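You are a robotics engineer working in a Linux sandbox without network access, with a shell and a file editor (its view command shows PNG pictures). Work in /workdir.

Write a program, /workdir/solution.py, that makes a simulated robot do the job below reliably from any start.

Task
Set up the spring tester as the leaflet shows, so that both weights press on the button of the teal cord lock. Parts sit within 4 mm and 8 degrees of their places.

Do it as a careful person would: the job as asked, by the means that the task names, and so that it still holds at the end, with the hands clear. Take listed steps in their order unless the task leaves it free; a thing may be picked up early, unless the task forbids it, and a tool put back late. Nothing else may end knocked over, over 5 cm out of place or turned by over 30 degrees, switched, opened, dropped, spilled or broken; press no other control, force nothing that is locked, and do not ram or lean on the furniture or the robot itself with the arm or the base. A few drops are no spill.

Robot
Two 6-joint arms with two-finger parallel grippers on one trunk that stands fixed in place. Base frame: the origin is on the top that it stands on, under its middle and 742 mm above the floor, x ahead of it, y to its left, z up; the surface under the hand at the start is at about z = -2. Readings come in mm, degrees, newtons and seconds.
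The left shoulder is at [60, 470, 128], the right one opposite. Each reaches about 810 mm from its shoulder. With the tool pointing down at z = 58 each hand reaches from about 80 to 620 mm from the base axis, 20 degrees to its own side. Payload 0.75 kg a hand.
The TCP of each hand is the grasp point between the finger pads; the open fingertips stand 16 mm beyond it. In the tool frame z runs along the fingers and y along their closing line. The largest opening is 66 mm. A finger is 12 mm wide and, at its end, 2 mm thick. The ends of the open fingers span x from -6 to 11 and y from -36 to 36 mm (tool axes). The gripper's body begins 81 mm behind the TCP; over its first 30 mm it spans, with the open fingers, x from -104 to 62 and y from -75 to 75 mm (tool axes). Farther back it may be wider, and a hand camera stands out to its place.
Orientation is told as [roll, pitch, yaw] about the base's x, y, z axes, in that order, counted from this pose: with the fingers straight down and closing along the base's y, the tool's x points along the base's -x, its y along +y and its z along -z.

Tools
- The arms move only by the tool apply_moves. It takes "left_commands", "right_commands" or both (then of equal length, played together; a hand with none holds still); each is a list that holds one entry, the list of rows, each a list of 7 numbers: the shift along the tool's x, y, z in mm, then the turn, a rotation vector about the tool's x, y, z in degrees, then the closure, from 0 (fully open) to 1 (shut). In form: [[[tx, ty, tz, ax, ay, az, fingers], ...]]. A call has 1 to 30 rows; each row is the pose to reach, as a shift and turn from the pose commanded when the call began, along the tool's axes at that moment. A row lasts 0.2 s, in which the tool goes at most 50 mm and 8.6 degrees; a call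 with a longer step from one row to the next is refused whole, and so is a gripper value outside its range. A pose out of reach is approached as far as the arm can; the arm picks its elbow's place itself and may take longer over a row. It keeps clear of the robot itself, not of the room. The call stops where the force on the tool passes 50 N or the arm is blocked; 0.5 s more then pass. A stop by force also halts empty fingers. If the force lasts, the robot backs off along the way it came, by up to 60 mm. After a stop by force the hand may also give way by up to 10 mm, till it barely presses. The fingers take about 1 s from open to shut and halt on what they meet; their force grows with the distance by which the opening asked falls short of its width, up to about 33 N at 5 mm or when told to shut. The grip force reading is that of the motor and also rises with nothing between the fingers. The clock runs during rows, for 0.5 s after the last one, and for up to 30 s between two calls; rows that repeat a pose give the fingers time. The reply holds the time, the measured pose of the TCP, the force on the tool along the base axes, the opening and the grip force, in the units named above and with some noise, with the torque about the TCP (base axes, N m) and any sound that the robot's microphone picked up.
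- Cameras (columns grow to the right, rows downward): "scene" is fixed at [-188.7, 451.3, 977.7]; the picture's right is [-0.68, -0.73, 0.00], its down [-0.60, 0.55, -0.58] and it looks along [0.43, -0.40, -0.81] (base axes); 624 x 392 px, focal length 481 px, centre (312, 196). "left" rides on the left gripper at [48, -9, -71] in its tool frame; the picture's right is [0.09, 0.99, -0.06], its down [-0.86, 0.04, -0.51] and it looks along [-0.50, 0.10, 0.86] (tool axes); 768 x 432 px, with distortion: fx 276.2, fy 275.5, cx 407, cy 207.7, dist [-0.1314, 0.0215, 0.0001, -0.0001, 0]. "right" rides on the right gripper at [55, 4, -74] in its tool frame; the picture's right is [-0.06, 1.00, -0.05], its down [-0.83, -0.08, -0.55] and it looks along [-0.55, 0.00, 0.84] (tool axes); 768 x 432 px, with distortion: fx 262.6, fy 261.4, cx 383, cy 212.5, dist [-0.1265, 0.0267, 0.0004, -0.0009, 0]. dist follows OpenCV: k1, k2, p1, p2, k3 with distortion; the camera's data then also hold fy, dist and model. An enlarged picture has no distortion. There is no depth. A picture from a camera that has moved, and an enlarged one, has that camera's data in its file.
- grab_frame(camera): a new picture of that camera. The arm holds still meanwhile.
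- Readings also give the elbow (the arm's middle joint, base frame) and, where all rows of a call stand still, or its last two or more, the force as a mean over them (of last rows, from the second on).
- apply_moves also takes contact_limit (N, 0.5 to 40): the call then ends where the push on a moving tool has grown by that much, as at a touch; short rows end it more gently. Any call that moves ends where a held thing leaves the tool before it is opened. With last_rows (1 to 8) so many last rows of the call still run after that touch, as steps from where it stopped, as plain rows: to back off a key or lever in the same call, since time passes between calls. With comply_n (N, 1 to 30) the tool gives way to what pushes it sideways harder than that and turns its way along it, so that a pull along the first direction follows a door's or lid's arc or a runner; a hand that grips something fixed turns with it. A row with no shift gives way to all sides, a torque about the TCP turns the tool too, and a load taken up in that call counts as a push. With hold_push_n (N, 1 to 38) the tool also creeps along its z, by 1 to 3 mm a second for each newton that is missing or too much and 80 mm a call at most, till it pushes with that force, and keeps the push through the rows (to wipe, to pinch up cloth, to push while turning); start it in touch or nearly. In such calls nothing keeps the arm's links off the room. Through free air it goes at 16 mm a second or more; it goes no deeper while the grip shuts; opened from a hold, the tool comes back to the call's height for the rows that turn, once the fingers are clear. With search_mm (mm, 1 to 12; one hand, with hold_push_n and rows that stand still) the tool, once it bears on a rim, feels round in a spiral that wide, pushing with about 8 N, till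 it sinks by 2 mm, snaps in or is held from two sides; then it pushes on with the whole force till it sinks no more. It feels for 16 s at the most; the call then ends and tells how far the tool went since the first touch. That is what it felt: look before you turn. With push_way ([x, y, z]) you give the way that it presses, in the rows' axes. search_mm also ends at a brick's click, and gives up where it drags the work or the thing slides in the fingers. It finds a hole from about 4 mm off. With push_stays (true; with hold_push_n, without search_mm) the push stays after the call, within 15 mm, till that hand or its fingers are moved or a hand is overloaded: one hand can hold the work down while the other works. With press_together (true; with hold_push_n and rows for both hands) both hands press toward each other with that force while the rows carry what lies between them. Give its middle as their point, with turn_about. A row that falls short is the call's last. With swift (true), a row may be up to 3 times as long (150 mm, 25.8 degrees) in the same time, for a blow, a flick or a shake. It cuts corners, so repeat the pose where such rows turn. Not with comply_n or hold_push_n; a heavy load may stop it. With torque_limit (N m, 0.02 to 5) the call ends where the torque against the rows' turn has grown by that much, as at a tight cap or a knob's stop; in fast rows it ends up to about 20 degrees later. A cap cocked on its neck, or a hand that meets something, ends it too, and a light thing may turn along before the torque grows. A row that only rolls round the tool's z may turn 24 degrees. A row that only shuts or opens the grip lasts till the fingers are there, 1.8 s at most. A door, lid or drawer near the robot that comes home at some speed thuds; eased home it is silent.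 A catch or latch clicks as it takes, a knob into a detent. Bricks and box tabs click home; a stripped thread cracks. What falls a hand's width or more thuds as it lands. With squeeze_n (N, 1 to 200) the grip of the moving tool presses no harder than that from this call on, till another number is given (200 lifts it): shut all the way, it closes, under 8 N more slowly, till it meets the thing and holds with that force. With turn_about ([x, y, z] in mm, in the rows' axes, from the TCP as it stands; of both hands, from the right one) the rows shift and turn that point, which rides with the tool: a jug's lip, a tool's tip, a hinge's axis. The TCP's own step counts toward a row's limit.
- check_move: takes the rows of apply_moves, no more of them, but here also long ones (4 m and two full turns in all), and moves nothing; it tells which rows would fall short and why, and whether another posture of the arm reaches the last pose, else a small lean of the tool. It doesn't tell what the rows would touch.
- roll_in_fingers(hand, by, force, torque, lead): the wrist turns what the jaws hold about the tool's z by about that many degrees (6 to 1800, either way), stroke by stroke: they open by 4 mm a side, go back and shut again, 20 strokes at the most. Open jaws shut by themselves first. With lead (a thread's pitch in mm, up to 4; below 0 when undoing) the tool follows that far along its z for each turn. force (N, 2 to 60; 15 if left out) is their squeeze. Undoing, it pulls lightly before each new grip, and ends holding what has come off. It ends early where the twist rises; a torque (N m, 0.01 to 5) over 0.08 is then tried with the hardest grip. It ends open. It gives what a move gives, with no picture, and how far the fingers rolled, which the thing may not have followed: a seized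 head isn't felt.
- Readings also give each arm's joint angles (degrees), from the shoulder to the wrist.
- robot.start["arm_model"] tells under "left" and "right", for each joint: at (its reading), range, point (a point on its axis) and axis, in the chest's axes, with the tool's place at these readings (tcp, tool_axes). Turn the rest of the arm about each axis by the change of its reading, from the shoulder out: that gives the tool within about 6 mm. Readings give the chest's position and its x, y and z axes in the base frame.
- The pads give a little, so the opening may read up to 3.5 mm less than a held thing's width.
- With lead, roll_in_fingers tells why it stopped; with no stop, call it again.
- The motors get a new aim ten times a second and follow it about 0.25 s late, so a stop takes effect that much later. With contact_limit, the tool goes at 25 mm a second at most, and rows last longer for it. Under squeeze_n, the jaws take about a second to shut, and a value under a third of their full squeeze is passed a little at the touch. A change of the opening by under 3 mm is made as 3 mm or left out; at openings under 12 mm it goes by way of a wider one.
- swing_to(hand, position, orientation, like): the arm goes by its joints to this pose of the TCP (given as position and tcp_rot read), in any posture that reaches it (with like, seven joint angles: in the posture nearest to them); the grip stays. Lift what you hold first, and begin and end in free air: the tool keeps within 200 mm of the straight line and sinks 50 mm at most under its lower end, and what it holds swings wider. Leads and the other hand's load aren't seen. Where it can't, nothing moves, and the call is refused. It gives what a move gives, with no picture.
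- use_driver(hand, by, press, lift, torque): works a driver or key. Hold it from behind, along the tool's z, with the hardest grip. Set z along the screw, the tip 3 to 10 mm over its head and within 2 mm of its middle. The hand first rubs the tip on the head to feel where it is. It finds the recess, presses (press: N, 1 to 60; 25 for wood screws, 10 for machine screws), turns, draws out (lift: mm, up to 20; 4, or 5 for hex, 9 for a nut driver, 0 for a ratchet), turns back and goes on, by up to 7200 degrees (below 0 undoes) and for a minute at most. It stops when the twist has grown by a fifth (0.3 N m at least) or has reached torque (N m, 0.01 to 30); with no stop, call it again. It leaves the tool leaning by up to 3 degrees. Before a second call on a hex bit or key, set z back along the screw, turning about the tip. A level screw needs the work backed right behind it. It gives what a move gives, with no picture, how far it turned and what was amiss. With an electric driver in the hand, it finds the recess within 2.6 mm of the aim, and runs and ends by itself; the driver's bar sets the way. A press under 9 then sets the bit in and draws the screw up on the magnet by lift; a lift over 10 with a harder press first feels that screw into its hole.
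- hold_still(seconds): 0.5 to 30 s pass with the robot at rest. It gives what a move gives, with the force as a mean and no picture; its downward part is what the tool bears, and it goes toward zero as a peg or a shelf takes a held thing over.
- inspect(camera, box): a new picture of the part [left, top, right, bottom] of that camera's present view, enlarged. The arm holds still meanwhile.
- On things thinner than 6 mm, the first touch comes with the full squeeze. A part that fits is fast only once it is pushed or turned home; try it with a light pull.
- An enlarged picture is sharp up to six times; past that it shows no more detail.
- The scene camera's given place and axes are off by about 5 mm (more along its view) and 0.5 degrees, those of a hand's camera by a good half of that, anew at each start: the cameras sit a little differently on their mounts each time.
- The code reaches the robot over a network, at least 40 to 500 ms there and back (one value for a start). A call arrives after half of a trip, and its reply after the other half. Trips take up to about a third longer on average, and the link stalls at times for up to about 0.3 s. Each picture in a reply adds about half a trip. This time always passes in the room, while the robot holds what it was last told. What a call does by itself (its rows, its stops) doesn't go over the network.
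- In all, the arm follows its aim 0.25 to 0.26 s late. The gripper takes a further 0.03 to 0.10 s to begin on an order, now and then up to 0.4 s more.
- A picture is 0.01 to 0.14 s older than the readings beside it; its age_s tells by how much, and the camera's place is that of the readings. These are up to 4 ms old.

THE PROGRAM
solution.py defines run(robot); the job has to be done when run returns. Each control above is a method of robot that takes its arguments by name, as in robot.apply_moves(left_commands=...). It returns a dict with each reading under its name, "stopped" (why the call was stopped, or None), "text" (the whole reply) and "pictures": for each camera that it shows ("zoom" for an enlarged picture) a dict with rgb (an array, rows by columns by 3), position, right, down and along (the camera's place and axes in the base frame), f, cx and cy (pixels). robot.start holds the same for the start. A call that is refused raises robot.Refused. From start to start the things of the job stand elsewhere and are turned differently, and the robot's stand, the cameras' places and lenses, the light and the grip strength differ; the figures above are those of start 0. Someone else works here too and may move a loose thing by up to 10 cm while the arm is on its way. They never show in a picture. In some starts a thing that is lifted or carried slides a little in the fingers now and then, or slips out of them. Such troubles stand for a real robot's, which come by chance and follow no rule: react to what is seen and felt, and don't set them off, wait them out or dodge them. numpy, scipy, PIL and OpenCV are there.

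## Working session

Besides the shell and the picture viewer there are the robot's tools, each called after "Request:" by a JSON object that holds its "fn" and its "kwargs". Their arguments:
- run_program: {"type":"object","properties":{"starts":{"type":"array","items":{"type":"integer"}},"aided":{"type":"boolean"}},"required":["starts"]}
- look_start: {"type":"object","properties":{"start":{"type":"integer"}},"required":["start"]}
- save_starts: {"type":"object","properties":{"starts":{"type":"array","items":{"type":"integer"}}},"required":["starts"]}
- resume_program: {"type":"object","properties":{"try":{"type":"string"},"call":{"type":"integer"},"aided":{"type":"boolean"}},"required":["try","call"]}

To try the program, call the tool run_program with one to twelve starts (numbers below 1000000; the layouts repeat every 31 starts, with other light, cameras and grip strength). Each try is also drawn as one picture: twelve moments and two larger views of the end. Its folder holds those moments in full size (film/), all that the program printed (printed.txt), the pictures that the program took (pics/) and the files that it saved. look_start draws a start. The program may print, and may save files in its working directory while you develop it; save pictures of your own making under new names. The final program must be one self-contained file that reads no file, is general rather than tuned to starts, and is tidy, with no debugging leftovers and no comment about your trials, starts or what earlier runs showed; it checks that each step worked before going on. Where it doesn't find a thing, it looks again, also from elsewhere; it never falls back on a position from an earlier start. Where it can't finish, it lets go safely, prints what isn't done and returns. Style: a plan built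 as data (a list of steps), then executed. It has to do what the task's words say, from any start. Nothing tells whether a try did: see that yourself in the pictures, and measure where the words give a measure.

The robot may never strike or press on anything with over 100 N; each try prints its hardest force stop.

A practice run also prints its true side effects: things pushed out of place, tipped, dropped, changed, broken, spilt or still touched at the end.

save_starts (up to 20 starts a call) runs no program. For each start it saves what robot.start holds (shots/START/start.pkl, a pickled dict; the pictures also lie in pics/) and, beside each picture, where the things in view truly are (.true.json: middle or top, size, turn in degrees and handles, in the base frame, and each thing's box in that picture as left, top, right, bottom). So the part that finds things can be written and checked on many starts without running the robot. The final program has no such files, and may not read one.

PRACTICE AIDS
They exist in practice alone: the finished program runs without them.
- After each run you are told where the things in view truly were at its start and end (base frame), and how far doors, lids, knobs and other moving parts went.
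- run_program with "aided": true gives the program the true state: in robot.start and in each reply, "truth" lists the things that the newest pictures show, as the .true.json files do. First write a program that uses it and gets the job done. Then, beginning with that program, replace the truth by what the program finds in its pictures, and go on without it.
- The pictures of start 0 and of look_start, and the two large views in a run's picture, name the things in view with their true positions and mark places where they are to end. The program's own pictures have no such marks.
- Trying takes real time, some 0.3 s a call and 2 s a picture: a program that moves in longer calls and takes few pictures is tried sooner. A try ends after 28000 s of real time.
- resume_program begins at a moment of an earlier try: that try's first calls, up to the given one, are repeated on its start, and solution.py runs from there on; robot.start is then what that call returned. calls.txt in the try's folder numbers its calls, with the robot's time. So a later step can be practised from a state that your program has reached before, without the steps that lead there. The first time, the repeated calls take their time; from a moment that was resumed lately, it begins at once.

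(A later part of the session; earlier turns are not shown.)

Request:
{"fn": "run_program", "kwargs": {"starts": [40012,40013,40014,40015,40016,40017,40018,40019,40020,40021,40022,40023]}}

```text
start 40012: the program ran to its end; ended at 1061 s after 498 calls; force stops 0; side effects: none; picture: runs/063_start40012/film.png
truly, at the start (base frame, mm): tester base middle [199.0, -43.0, 8.0], turned 0.0 degrees; brass nest middle [263.0, -231.0, 7.0], turned -77.0 degrees; cord lock middle [177.0, -126.0, 4.0], turned -38.0 degrees; tester post middle [281.0, 139.0, 41.0], turned 11.0 degrees; tester post middle [330.0, 147.0, 41.0], turned -19.0 degrees; guide bridge middle [293.0, -82.0, 6.0], turned 89.0 degrees; push rod middle [265.0, 293.0, 44.0], turned -9.0 degrees; ring weight middle [345.0, -220.0, 8.0], turned 21.0 degrees; ring weight middle [240.0, -166.0, 8.0], turned -167.0 degrees; leaflet middle [516.0, -76.0, 131.0], turned -86.0 degrees; tester rack middle [312.0, 101.0, 10.0], turned -81.0 degrees; large lock barrel middle [209.0, -455.0, 24.0], turned -75.0 degrees
truly, at the end (base frame, mm): tester base middle [199.0, -43.0, 8.0], turned 0.0 degrees; brass nest middle [199.0, -42.0, 19.0], turned -48.0 degrees; cord lock middle [199.0, -42.0, 26.0], turned -103.0 degrees; tester post middle [241.0, -42.0, 37.0], turned 3.0 degrees; tester post middle [157.0, -43.0, 37.0], turned -43.0 degrees; guide bridge middle [199.0, -43.0, 64.0], turned 0.0 degrees; push rod middle [200.0, -43.0, 85.0], turned -36.0 degrees; ring weight middle [200.0, -44.0, 90.0], turned 52.0 degrees; ring weight middle [201.0, -44.0, 108.0], turned -152.0 degrees; large lock barrel middle [209.0, -455.0, 24.0], turned -75.0 degrees; large lock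 barrel middle [202.0, -492.0, 24.0], turned -135.0 degrees; large lock barrel middle [196.0, -530.0, 24.0], turned -90.0 degrees; barrel rack middle [202.0, -492.0, 8.0], turned -100.0 degrees; leaflet middle [562.0, -628.0, 131.0], turned -96.0 degrees
truly, parts that move: teal lock button slides from 0 (shut) to 4 (open) mm: -0 at the start, -0 to 1.2 on the way, 1.2 at the end
The spring tester is set up.

start 40013: the program ran to its end; ended at 10286 s after 3628 calls; force stops 0; side effects: none; picture: runs/063_start40013/film.png
truly, at the start (base frame, mm): tester base middle [327.0, 0.0, 2.0], turned 160.0 degrees; brass nest middle [228.0, -193.0, 1.0], turned 76.0 degrees; cord lock middle [255.0, 106.0, -2.0], turned -77.0 degrees; tester post middle [236.0, 262.0, 35.0], turned 125.0 degrees; tester post middle [284.0, 276.0, 35.0], turned -7.0 degrees; guide bridge middle [164.0, 0.0, 0.0], turned -160.0 degrees; push rod middle [82.0, 82.0, 39.0], turned 108.0 degrees; ring weight middle [230.0, 72.0, 2.0], turned 97.0 degrees; ring weight middle [432.0, -247.0, 2.0], turned 112.0 degrees; teal lock button middle [252.0, 117.0, -2.0], slid to -0.0 (shut 0.0, open 4.0); tester rack middle [272.0, 229.0, 4.0], turned -73.0 degrees; leaflet middle [538.0, 188.0, 126.0], turned -74.0 degrees; large lock barrel middle [309.0, -366.0, 19.0], turned -18.0 degrees; large lock barrel middle [337.0, -392.0, 19.0], turned -78.0 degrees; barrel rack middle [337.0, -392.0, 2.0], turned -43.0 degrees; large lock barrel middle [365.0, -418.0, 19.0], turned -33.0 degrees
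truly, at the end (base frame, mm): tester base middle [327.0, 0.0, 2.0], turned 160.0 degrees; brass nest middle [327.0, 0.0, 13.0], turned 89.0 degrees; cord lock middle [327.0, 0.0, 21.0], turned -5.0 degrees; tester post middle [366.0, -15.0, 31.0], turned 118.0 degrees; tester post middle [279.0, 283.0, 37.0], turned -16.0 degrees; guide bridge middle [164.0, 0.0, 0.0], turned -160.0 degrees; push rod middle [82.0, 82.0, 39.0], turned 108.0 degrees; ring weight middle [230.0, 72.0, 2.0], turned 97.0 degrees; ring weight middle [432.0, -247.0, 2.0], turned 112.0 degrees; large lock barrel middle [337.0, -392.0, 19.0], turned -78.0 degrees; large lock barrel middle [365.0, -418.0, 19.0], turned -33.0 degrees; large lock barrel middle [309.0, -366.0, 19.0], turned -18.0 degrees; barrel rack middle [337.0, -392.0, 2.0], turned -43.0 degrees; tester rack middle [272.0, 229.0, 4.0], turned -74.0 degrees; leaflet middle [538.0, 188.0, 126.0], turned -74.0 degrees; leaflet middle [629.0, -551.0, 126.0], turned -52.0 degrees
truly, parts that move: teal lock button slides from 0 (shut) to 4 (open) mm: -0 at the start, -0 to -0 on the way, -0 at the end
second post into the base: the left arm stopped: stopped in row 11 (left hand): the held thing left the tool; the commanded pose is now the measured one
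second post into the base: the post is nowhere to be seen
second post into the base: the post is nowhere to be seen
second post into the base: the post is nowhere to be seen
second post into the base: the post is nowhere to be seen
second post into the base: the post is nowhere to be seen
second post into the base: the post is nowhere to be seen
second post into the base: the post is nowhere to be seen
second post into the base: the post is nowhere to be seen
second post into the base: the post is nowhere to be seen
second post into the base: the post is nowhere to be seen
second post into the base: the post is nowhere to be seen
Not done: second post into the base; bridge onto the posts; push rod through the bridge; first weight onto the rod; second weight onto the rod; check the tester from the side; take both hands away

start 40014: the program ran to its end; ended at 1008 s after 539 calls; force stops 0; side effects: none; picture: runs/063_start40014/film.png
truly, at the start (base frame, mm): tester base middle [208.0, 85.0, 8.0], turned -17.0 degrees; brass nest middle [132.0, -58.0, 7.0], turned 60.0 degrees; cord lock middle [359.0, 190.0, 4.0], turned -79.0 degrees; tester post middle [186.0, 271.0, 41.0], turned 80.0 degrees; tester post middle [234.0, 285.0, 41.0], turned -50.0 degrees; guide bridge middle [337.0, -192.0, 6.0], turned 88.0 degrees; push rod middle [328.0, -3.0, 45.0], turned 89.0 degrees; ring weight middle [335.0, -66.0, 8.0], turned -11.0 degrees; ring weight middle [210.0, -40.0, 8.0], turned -68.0 degrees; large lock barrel middle [337.0, -474.0, 25.0], turned -20.0 degrees; large lock barrel middle [304.0, -455.0, 25.0], turned -65.0 degrees; barrel rack middle [304.0, -455.0, 8.0], turned -30.0 degrees; large lock barrel middle [271.0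, -436.0, 25.0], turned -5.0 degrees; leaflet middle [635.0, -579.0, 132.0], turned -82.0 degrees; teal lock button middle [357.0, 202.0, 4.0], slid to -0.0 (shut 0.0, open 4.0); tester rack middle [222.0, 238.0, 10.0], turned -73.0 degrees
truly, at the end (base frame, mm): tester base middle [208.0, 85.0, 8.0], turned -17.0 degrees; brass nest middle [208.0, 85.0, 19.0], turned 59.0 degrees; cord lock middle [208.0, 85.0, 27.0], turned 87.0 degrees; tester post middle [249.0, 72.0, 37.0], turned 81.0 degrees; tester post middle [168.0, 97.0, 37.0], turned -84.0 degrees; guide bridge middle [209.0, 85.0, 64.0], turned 163.0 degrees; push rod middle [209.0, 85.0, 86.0], turned 59.0 degrees; ring weight middle [210.0, 85.0, 108.0], turned 17.0 degrees; ring weight middle [209.0, 85.0, 90.0], turned -71.0 degrees; large lock barrel middle [304.0, -455.0, 25.0], turned -65.0 degrees; large lock barrel middle [271.0, -436.0, 25.0], turned -5.0 degrees; large lock barrel middle [337.0, -474.0, 25.0], turned -20.0 degrees; barrel rack middle [304.0, -455.0, 8.0], turned -30.0 degrees; tester rack middle [222.0, 238.0, 10.0], turned -73.0 degrees; leaflet middle [635.0, -579.0, 132.0], turned -82.0 degrees
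truly, parts that move: teal lock button slides from 0 (shut) to 4 (open) mm: -0 at the start, -0 to 1.2 on the way, 1.2 at the end
bridge onto the posts: the left arm stopped: stopped in row 8 (left hand): the held thing left the tool; the commanded pose is now the measured one
The spring tester is set up.

start 40015: the program ran to its end; ended at 981 s after 530 calls; force stops 0; side effects: none; picture: runs/063_start40015/film.png
truly, at the start (base frame, mm): tester base middle [204.0, -1.0, 7.0], turned -35.0 degrees; brass nest middle [66.0, -151.0, 6.0], turned -121.0 degrees; cord lock middle [359.0, -44.0, 3.0], turned -43.0 degrees; tester post middle [177.0, 286.0, 40.0], turned 0.0 degrees; tester post middle [224.0, 303.0, 40.0], turned 117.0 degrees; guide bridge middle [323.0, -226.0, 5.0], turned -119.0 degrees; push rod middle [177.0, 139.0, 43.0], turned -26.0 degrees; ring weight middle [44.0, -201.0, 7.0], turned 98.0 degrees; ring weight middle [296.0, 127.0, 7.0], turned -98.0 degrees; teal lock button middle [351.0, -37.0, 3.0], slid to -0.0 (shut 0.0, open 4.0); leaflet middle [543.0, 114.0, 130.0], turned -96.0 degrees; tester rack middle [215.0, 255.0, 9.0], turned -70.0 degrees; large lock barrel middle [286.0, -365.0, 23.0], turned -59.0 degrees; barrel rack middle [290.0, -403.0, 7.0], turned -84.0 degrees
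truly, at the end (base frame, mm): tester base middle [204.0, -1.0, 7.0], turned -35.0 degrees; brass nest middle [204.0, 0.0, 18.0], turned -129.0 degrees; cord lock middle [204.0, -1.0, 25.0], turned -18.0 degrees; tester post middle [238.0, -25.0, 36.0], turned -12.0 degrees; tester post middle [169.0, 23.0, 36.0], turned 78.0 degrees; guide bridge middle [204.0, -1.0, 63.0], turned -35.0 degrees; push rod middle [204.0, -1.0, 84.0], turned -27.0 degrees; ring weight middle [204.0, 0.0, 107.0], turned 80.0 degrees; ring weight middle [204.0, -1.0, 89.0], turned -117.0 degrees; large lock barrel middle [294.0, -441.0, 23.0], turned -74.0 degrees; large lock barrel middle [290.0, -403.0, 23.0], turned -119.0 degrees; large lock barrel middle [286.0, -365.0, 23.0], turned -59.0 degrees; barrel rack middle [290.0, -403.0, 7.0], turned -84.0 degrees; leaflet middle [550.0, -551.0, 130.0], turned -59.0 degrees; tester rack middle [214.0, 255.0, 9.0], turned -70.0 degrees; leaflet middle [543.0, 114.0, 130.0], turned -96.0 degrees
truly, parts that move: teal lock button slides from 0 (shut) to 4 (open) mm: -0 at the start, -0 to 1.4 on the way, 1.2 at the end
The spring tester is set up.

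start 40016: the program ran to its end; ended at 1184 s after 639 calls; force stops 0; side effects: none; picture: runs/063_start40016/film.png
truly, at the start (base frame, mm): tester base middle [359.0, 100.0, 3.0], turned -43.0 degrees; brass nest middle [339.0, -103.0, 2.0], turned -135.0 degrees; cord lock middle [259.0, 418.0, -1.0], turned -26.0 degrees; tester post middle [390.0, 311.0, 36.0], turned 116.0 degrees; tester post middle [439.0, 304.0, 36.0], turned -162.0 degrees; guide bridge middle [199.0, 3.0, 1.0], turned -128.0 degrees; push rod middle [128.0, 221.0, 40.0], turned 177.0 degrees; ring weight middle [120.0, -178.0, 3.0], turned 68.0 degrees; ring weight middle [401.0, -116.0, 3.0], turned -56.0 degrees; leaflet middle [461.0, -512.0, 127.0], turned -110.0 degrees; teal lock button middle [248.0, 423.0, -1.0], slid to -0.0 (shut 0.0, open 4.0); large lock barrel middle [188.0, -316.0, 20.0], turned -39.0 degrees; large lock barrel middle [163.0, -287.0, 20.0], turned -84.0 degrees; barrel rack middle [163.0, -287.0, 3.0], turned -49.0 degrees; tester rack middle [408.0, 266.0, 5.0], turned -98.0 degrees; large lock barrel middle [138.0, -259.0, 20.0], turned -24.0 degrees
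truly, at the end (base frame, mm): tester base middle [359.0, 100.0, 3.0], turned -43.0 degrees; brass nest middle [359.0, 100.0, 14.0], turned -126.0 degrees; cord lock middle [359.0, 100.0, 22.0], turned -21.0 degrees; tester post middle [389.0, 71.0, 32.0], turned 96.0 degrees; tester post middle [328.0, 129.0, 32.0], turned 162.0 degrees; guide bridge middle [359.0, 100.0, 59.0], turned -43.0 degrees; push rod middle [359.0, 100.0, 80.0], turned -158.0 degrees; ring weight middle [360.0, 100.0, 103.0], turned 101.0 degrees; ring weight middle [359.0, 100.0, 85.0], turned 2.0 degrees; leaflet middle [461.0, -512.0, 127.0], turned -110.0 degrees; large lock barrel middle [188.0, -316.0, 20.0], turned -39.0 degrees; tester rack middle [408.0, 266.0, 5.0], turned -98.0 degrees; large lock barrel middle [163.0, -287.0, 20.0], turned -84.0 degrees; barrel rack middle [163.0, -287.0, 3.0], turned -49.0 degrees; large lock barrel middle [138.0, -259.0, 20.0], turned -24.0 degrees; teal lock button middle [359.0, 100.0, 32.0], slid to 1.2 (shut 0.0, open 4.0)
truly, parts that move: teal lock button slides from 0 (shut) to 4 (open) mm: -0 at the start, -0 to 1.2 on the way, 1.2 at the end
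first weight onto the rod: the right arm stopped: stopped in row 10 (right hand): the held thing left the tool; the commanded pose is now the measured one
second weight onto the rod: the fingers do not hold the weight
The spring tester is set up.

start 40017: the program ran to its end; ended at 940 s after 507 calls; force stops 0; side effects: none; picture: runs/063_start40017/film.png
truly, at the start (base frame, mm): tester base middle [328.0, 33.0, 6.0], turned -39.0 degrees; brass nest middle [283.0, 192.0, 5.0], turned -54.0 degrees; cord lock middle [331.0, 144.0, 2.0], turned 169.0 degrees; tester post middle [219.0, 343.0, 39.0], turned -90.0 degrees; guide bridge middle [230.0, -206.0, 4.0], turned 68.0 degrees; push rod middle [386.0, 203.0, 42.0], turned 74.0 degrees; ring weight middle [25.0, -102.0, 6.0], turned -69.0 degrees; ring weight middle [357.0, -108.0, 6.0], turned 106.0 degrees; teal lock button middle [343.0, 142.0, 2.0], slid to -0.0 (shut 0.0, open 4.0); leaflet middle [569.0, 95.0, 129.0], turned -96.0 degrees; tester rack middle [188.0, 306.0, 8.0], turned -98.0 degrees; large lock barrel middle [184.0, -315.0, 22.0], turned -42.0 degrees; large lock barrel middle [199.0, -350.0, 22.0], turned -102.0 degrees; barrel rack middle [199.0, -350.0, 6.0], turned -67.0 degrees; large lock barrel middle [213.0, -385.0, 22.0], turned -57.0 degrees
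truly, at the end (base frame, mm): tester base middle [328.0, 33.0, 6.0], turned -39.0 degrees; brass nest middle [328.0, 34.0, 17.0], turned -91.0 degrees; cord lock middle [327.0, 33.0, 24.0], turned -27.0 degrees; tester post middle [361.0, 7.0, 35.0], turned -27.0 degrees; tester post middle [295.0, 59.0, 35.0], turned -121.0 degrees; guide bridge middle [328.0, 33.0, 62.0], turned 141.0 degrees; push rod middle [328.0, 32.0, 83.0], turned 49.0 degrees; ring weight middle [327.0, 32.0, 106.0], turned -138.0 degrees; ring weight middle [327.0, 31.0, 88.0], turned -27.0 degrees; leaflet middle [434.0, -558.0, 129.0], turned -85.0 degrees; large lock barrel middle [213.0, -385.0, 22.0], turned -57.0 degrees; large lock barrel middle [199.0, -350.0, 22.0], turned -102.0 degrees; barrel rack middle [199.0, -350.0, 6.0], turned -67.0 degrees; large lock barrel middle [184.0, -315.0, 22.0], turned -42.0 degrees; tester rack middle [188.0, 306.0, 8.0], turned -98.0 degrees
truly, parts that move: teal lock button slides from 0 (shut) to 4 (open) mm: -0 at the start, -0 to 1.2 on the way, 1.2 at the end
The spring tester is set up.

start 40018: the program ran to its end; ended at 948 s after 498 calls; force stops 0; side effects: none; picture: runs/063_start40018/film.png
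truly, at the start (base frame, mm): tester base middle [310.0, 67.0, 2.0], turned -102.0 degrees; brass nest middle [235.0, -28.0, 1.0], turned -9.0 degrees; cord lock middle [190.0, -30.0, -2.0], turned -106.0 degrees; tester post middle [236.0, 310.0, 35.0], turned -47.0 degrees; tester post middle [269.0, 273.0, 35.0], turned -37.0 degrees; guide bridge middle [304.0, -242.0, 0.0], turned 75.0 degrees; push rod middle [134.0, 97.0, 38.0], turned 92.0 degrees; ring weight middle [225.0, -175.0, 2.0], turned -44.0 degrees; ring weight middle [296.0, -56.0, 2.0], turned -55.0 degrees; teal lock button middle [193.0, -19.0, -2.0], slid to -0.0 (shut 0.0, open 4.0); tester rack middle [221.0, 264.0, 4.0], turned -139.0 degrees; leaflet middle [570.0, -28.0, 125.0], turned -81.0 degrees
truly, at the end (base frame, mm): tester base middle [310.0, 67.0, 2.0], turned -102.0 degrees; brass nest middle [310.0, 67.0, 13.0], turned 22.0 degrees; cord lock middle [310.0, 67.0, 20.0], turned 34.0 degrees; tester post middle [301.0, 26.0, 31.0], turned -70.0 degrees; tester post middle [319.0, 108.0, 31.0], turned -45.0 degrees; guide bridge middle [309.0, 67.0, 58.0], turned 78.0 degrees; push rod middle [309.0, 67.0, 79.0], turned 111.0 degrees; ring weight middle [307.0, 67.0, 102.0], turned 178.0 degrees; ring weight middle [308.0, 67.0, 84.0], turned -72.0 degrees; large lock barrel middle [235.0, -475.0, 18.0], turned -83.0 degrees; large lock barrel middle [260.0, -503.0, 18.0], turned -38.0 degrees; large lock barrel middle [209.0, -447.0, 18.0], turned -23.0 degrees; barrel rack middle [235.0, -475.0, 2.0], turned -48.0 degrees; tester rack middle [221.0, 264.0, 4.0], turned -139.0 degrees; leaflet middle [513.0, -644.0, 125.0], turned -108.0 degrees
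truly, parts that move: teal lock button slides from 0 (shut) to 4 (open) mm: -0 at the start, -0 to 1.3 on the way, 1.3 at the end
The spring tester is set up.

start 40019: the program ran to its end; ended at 1176 s after 501 calls; force stops 0; side effects: none; picture: runs/063_start40019/film.png
truly, at the start (base frame, mm): tester base middle [209.0, 52.0, 2.0], turned -96.0 degrees; brass nest middle [282.0, -138.0, 1.0], turned 82.0 degrees; cord lock middle [387.0, 103.0, -2.0], turned -35.0 degrees; tester post middle [252.0, 241.0, 35.0], turned -30.0 degrees; tester post middle [302.0, 239.0, 35.0], turned 133.0 degrees; guide bridge middle [166.0, -168.0, 0.0], turned 106.0 degrees; push rod middle [169.0, 315.0, 38.0], turned 38.0 degrees; ring weight middle [367.0, -109.0, 2.0], turned -95.0 degrees; ring weight middle [404.0, -162.0, 2.0], turned 133.0 degrees; teal lock button middle [378.0, 109.0, -2.0], slid to -0.0 (shut 0.0, open 4.0); leaflet middle [535.0, 86.0, 125.0], turned -80.0 degrees; tester rack middle [275.0, 198.0, 4.0], turned -92.0 degrees; large lock barrel middle [280.0, -395.0, 18.0], turned -74.0 degrees; large lock barrel middle [274.0, -433.0, 18.0], turned -134.0 degrees
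truly, at the end (base frame, mm): tester base middle [209.0, 52.0, 2.0], turned -96.0 degrees; brass nest middle [209.0, 52.0, 13.0], turned 107.0 degrees; cord lock middle [209.0, 52.0, 20.0], turned 96.0 degrees; tester post middle [204.0, 10.0, 31.0], turned -64.0 degrees; tester post middle [214.0, 93.0, 31.0], turned 114.0 degrees; guide bridge middle [209.0, 52.0, 58.0], turned 84.0 degrees; push rod middle [208.0, 52.0, 79.0], turned 44.0 degrees; ring weight middle [208.0, 53.0, 102.0], turned -72.0 degrees; ring weight middle [209.0, 53.0, 84.0], turned 164.0 degrees; large lock barrel middle [280.0, -395.0, 18.0], turned -74.0 degrees; large lock barrel middle [274.0, -433.0, 18.0], turned -134.0 degrees; large lock barrel middle [268.0, -470.0, 18.0], turned -89.0 degrees; barrel rack middle [274.0, -433.0, 2.0], turned -99.0 degrees; leaflet middle [603.0, -546.0, 125.0], turned -77.0 degrees; tester rack middle [275.0, 198.0, 4.0], turned -93.0 degrees
truly, parts that move: teal lock button slides from 0 (shut) to 4 (open) mm: -0 at the start, -0 to 1.2 on the way, 1.2 at the end
The spring tester is set up.

start 40020: the program ran to its end; ended at 1253 s after 559 calls; force stops 0; side effects: none; picture: runs/063_start40020/film.png
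truly, at the start (base frame, mm): tester base middle [197.0, 9.0, 0.0], turned -138.0 degrees; brass nest middle [216.0, -206.0, -1.0], turned 16.0 degrees; cord lock middle [335.0, 314.0, -4.0], turned -110.0 degrees; tester post middle [329.0, 213.0, 33.0], turned -134.0 degrees; tester post middle [378.0, 208.0, 33.0], turned 168.0 degrees; guide bridge middle [182.0, -295.0, -2.0], turned -105.0 degrees; push rod middle [228.0, 349.0, 36.0], turned 88.0 degrees; ring weight middle [367.0, -130.0, 0.0], turned -98.0 degrees; ring weight middle [347.0, -220.0, 0.0], turned 127.0 degrees; leaflet middle [547.0, 23.0, 123.0], turned -86.0 degrees; tester rack middle [349.0, 168.0, 2.0], turned -96.0 degrees; teal lock button middle [339.0, 325.0, -4.0], slid to -0.0 (shut 0.0, open 4.0); large lock barrel middle [331.0, -402.0, 16.0], turned -35.0 degrees
truly, at the end (base frame, mm): tester base middle [197.0, 9.0, 0.0], turned -138.0 degrees; brass nest middle [197.0, 9.0, 11.0], turned 29.0 degrees; cord lock middle [197.0, 9.0, 18.0], turned 72.0 degrees; tester post middle [166.0, -19.0, 29.0], turned -176.0 degrees; tester post middle [228.0, 37.0, 29.0], turned 142.0 degrees; guide bridge middle [197.0, 8.0, 56.0], turned -138.0 degrees; push rod middle [197.0, 7.0, 77.0], turned 11.0 degrees; ring weight middle [197.0, 8.0, 82.0], turned -71.0 degrees; ring weight middle [197.0, 6.0, 100.0], turned 165.0 degrees; large lock barrel middle [331.0, -402.0, 16.0], turned -35.0 degrees; large lock barrel middle [350.0, -435.0, 16.0], turned -95.0 degrees; large lock barrel middle [369.0, -468.0, 16.0], turned -50.0 degrees; barrel rack middle [350.0, -435.0, 0.0], turned -60.0 degrees; tester rack middle [349.0, 168.0, 2.0], turned -96.0 degrees; leaflet middle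 [597.0, -621.0, 123.0], turned -84.0 degrees
truly, parts that move: teal lock button slides from 0 (shut) to 4 (open) mm: -0 at the start, -0 to 1.2 on the way, 1.2 at the end
The spring tester is set up.

start 40021: the program ran to its end; ended at 1069 s after 518 calls; force stops 0; side effects: none; picture: runs/063_start40021/film.png
truly, at the start (base frame, mm): tester base middle [85.0, 132.0, 7.0], turned -62.0 degrees; brass nest middle [316.0, 24.0, 6.0], turned -153.0 degrees; cord lock middle [250.0, 152.0, 3.0], turned -36.0 degrees; tester post middle [308.0, 350.0, 40.0], turned -25.0 degrees; tester post middle [354.0, 368.0, 40.0], turned -52.0 degrees; guide bridge middle [384.0, 136.0, 5.0], turned 19.0 degrees; push rod middle [289.0, 318.0, 44.0], turned -3.0 degrees; ring weight middle [156.0, -151.0, 7.0], turned 64.0 degrees; ring weight middle [216.0, -34.0, 7.0], turned -130.0 degrees; teal lock button middle [241.0, 159.0, 3.0], slid to -0.0 (shut 0.0, open 4.0); tester rack middle [346.0, 320.0, 9.0], turned -68.0 degrees; leaflet middle [563.0, 15.0, 131.0], turned -93.0 degrees; large lock barrel middle [197.0, -303.0, 24.0], turned -29.0 degrees; large lock barrel middle [220.0, -333.0, 24.0], turned -89.0 degrees; barrel rack middle [220.0, -333.0, 7.0], turned -54.0 degrees; large lock barrel middle [242.0, -364.0, 24.0], turned -44.0 degrees
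truly, at the end (base frame, mm): tester base middle [85.0, 132.0, 7.0], turned -62.0 degrees; brass nest middle [86.0, 132.0, 18.0], turned 174.0 degrees; cord lock middle [86.0, 132.0, 26.0], turned 58.0 degrees; tester post middle [104.0, 95.0, 36.0], turned -50.0 degrees; tester post middle [66.0, 169.0, 36.0], turned -121.0 degrees; guide bridge middle [85.0, 132.0, 63.0], turned -62.0 degrees; push rod middle [84.0, 133.0, 84.0], turned -58.0 degrees; ring weight middle [83.0, 133.0, 107.0], turned -58.0 degrees; ring weight middle [84.0, 133.0, 89.0], turned -148.0 degrees; large lock barrel middle [242.0, -364.0, 24.0], turned -44.0 degrees; leaflet middle [484.0, -556.0, 131.0], turned -97.0 degrees; tester rack middle [347.0, 320.0, 9.0], turned -68.0 degrees; barrel rack middle [220.0, -333.0, 7.0], turned -54.0 degrees
truly, parts that move: teal lock button slides from 0 (shut) to 4 (open) mm: -0 at the start, -0 to 1.4 on the way, 1.3 at the end
The spring tester is set up.

start 40022: the program ran to its end; ended at 1068 s after 541 calls; force stops 0; side effects: none; picture: runs/063_start40022/film.png
truly, at the start (base frame, mm): tester base middle [232.0, 82.0, 4.0], turned -88.0 degrees; brass nest middle [156.0, 240.0, 3.0], turned -152.0 degrees; cord lock middle [289.0, 91.0, 1.0], turned -42.0 degrees; tester post middle [275.0, 329.0, 37.0], turned -178.0 degrees; tester post middle [324.0, 320.0, 37.0], turned 37.0 degrees; guide bridge middle [362.0, 151.0, 2.0], turned -108.0 degrees; push rod middle [429.0, 281.0, 41.0], turned 118.0 degrees; ring weight middle [357.0, -87.0, 4.0], turned 7.0 degrees; ring weight middle [446.0, 79.0, 4.0], turned -110.0 degrees; teal lock button middle [280.0, 98.0, 1.0], slid to -0.0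 (shut 0.0, open 4.0); tester rack middle [291.0, 283.0, 6.0], turned -101.0 degrees; leaflet middle [607.0, 73.0, 128.0], turned -94.0 degrees; large lock barrel middle [189.0, -300.0, 21.0], turned -94.0 degrees; barrel rack middle [171.0, -334.0, 4.0], turned -119.0 degrees
truly, at the end (base frame, mm): tester base middle [232.0, 82.0, 4.0], turned -88.0 degrees; brass nest middle [232.0, 82.0, 15.0], turned -148.0 degrees; cord lock middle [232.0, 82.0, 23.0], turned 75.0 degrees; tester post middle [234.0, 40.0, 33.0], turned 145.0 degrees; tester post middle [230.0, 124.0, 33.0], turned 5.0 degrees; guide bridge middle [232.0, 82.0, 60.0], turned -88.0 degrees; push rod middle [232.0, 82.0, 82.0], turned 87.0 degrees; ring weight middle [233.0, 82.0, 104.0], turned 24.0 degrees; ring weight middle [232.0, 83.0, 86.0], turned -121.0 degrees; leaflet middle [518.0, -529.0, 128.0], turned -96.0 degrees; tester rack middle [291.0, 283.0, 6.0], turned -101.0 degrees; button rack middle [211.0, -696.0, 4.0], turned -97.0 degrees
truly, parts that move: teal lock button slides from 0 (shut) to 4 (open) mm: -0 at the start, -0 to 1.2 on the way, 1.2 at the end
The spring tester is set up.

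start 40023: the program ran to its end; ended at 1287 s after 595 calls; force stops 0; side effects: none; picture: runs/063_start40023/film.png
truly, at the start (base frame, mm): tester base middle [170.0, -63.0, 6.0], turned -48.0 degrees; brass nest middle [381.0, 81.0, 5.0], turned -73.0 degrees; cord lock middle [322.0, -85.0, 2.0], turned 53.0 degrees; tester post middle [231.0, 282.0, 39.0], turned 127.0 degrees; tester post middle [280.0, 272.0, 39.0], turned 54.0 degrees; guide bridge middle [376.0, -110.0, 4.0], turned 77.0 degrees; push rod middle [175.0, 75.0, 42.0], turned 157.0 degrees; ring weight middle [331.0, -36.0, 6.0], turned 6.0 degrees; ring weight middle [212.0, -189.0, 6.0], turned -50.0 degrees; teal lock button middle [315.0, -94.0, 2.0], slid to -0.0 (shut 0.0, open 4.0); tester rack middle [248.0, 236.0, 8.0], turned -101.0 degrees; large lock barrel middle [283.0, -335.0, 22.0], turned -98.0 degrees; large lock barrel middle [263.0, -367.0, 22.0], turned -158.0 degrees; barrel rack middle [263.0, -367.0, 6.0], turned -123.0 degrees; leaflet middle [607.0, 55.0, 129.0], turned -91.0 degrees; large lock barrel middle [242.0, -399.0, 22.0], turned -113.0 degrees
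truly, at the end (base frame, mm): tester base middle [169.0, -62.0, 6.0], turned -48.0 degrees; brass nest middle [169.0, -62.0, 17.0], turned -77.0 degrees; cord lock middle [169.0, -62.0, 24.0], turned -121.0 degrees; tester post middle [198.0, -93.0, 35.0], turned 147.0 degrees; tester post middle [141.0, -31.0, 35.0], turned 38.0 degrees; guide bridge middle [170.0, -63.0, 62.0], turned 132.0 degrees; push rod middle [170.0, -63.0, 83.0], turned 143.0 degrees; ring weight middle [170.0, -63.0, 88.0], turned 21.0 degrees; ring weight middle [170.0, -64.0, 106.0], turned -37.0 degrees; large lock barrel middle [242.0, -399.0, 22.0], turned -113.0 degrees; large lock barrel middle [263.0, -367.0, 22.0], turned -158.0 degrees; large lock barrel middle [283.0, -335.0, 22.0], turned -98.0 degrees; leaflet middle [520.0, -528.0, 129.0], turned -101.0 degrees; barrel rack middle [263.0, -367.0, 6.0], turned -123.0 degrees; tester rack middle [247.0, 236.0, 8.0], turned -101.0 degrees
truly, parts that move: teal lock button slides from 0 (shut) to 4 (open) mm: -0 at the start, -0 to 1.3 on the way, 1.3 at the end
first post into the base: the left arm stopped: stopped in row 11 (left hand): the held thing left the tool; the commanded pose is now the measured one
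The spring tester is set up.
```

```bash
cd /workdir && cmp solution.py dev/solution_v7.py && echo same && wc -l solution.py && ls runs | tail -15 && ls runs/063_start40013 && head -40 runs/063_start40013/printed.txt && ls runs/063_start40013/pics | wc -l
```

```text
same
1511 solution.py
062_start40009
062_start40010
062_start40011
063_start40012
063_start40013
063_start40014
063_start40015
063_start40016
063_start40017
063_start40018
063_start40019
063_start40020
063_start40021
063_start40022
063_start40023
calls.txt
film
film.png
pics
printed.txt
solution.py
second post into the base: the left arm stopped: stopped in row 11 (left hand): the held thing left the tool; the commanded pose is now the measured one
second post into the base: the post is nowhere to be seen
second post into the base: the post is nowhere to be seen
second post into the base: the post is nowhere to be seen
second post into the base: the post is nowhere to be seen
second post into the base: the post is nowhere to be seen
second post into the base: the post is nowhere to be seen
second post into the base: the post is nowhere to be seen
second post into the base: the post is nowhere to be seen
second post into the base: the post is nowhere to be seen
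second post into the base: the post is nowhere to be seen
second post into the base: the post is nowhere to be seen
Not done: second post into the base; bridge onto the posts; push rod through the bridge; first weight onto the rod; second weight onto the rod; check the tester from the side; take both hands away
5420
```

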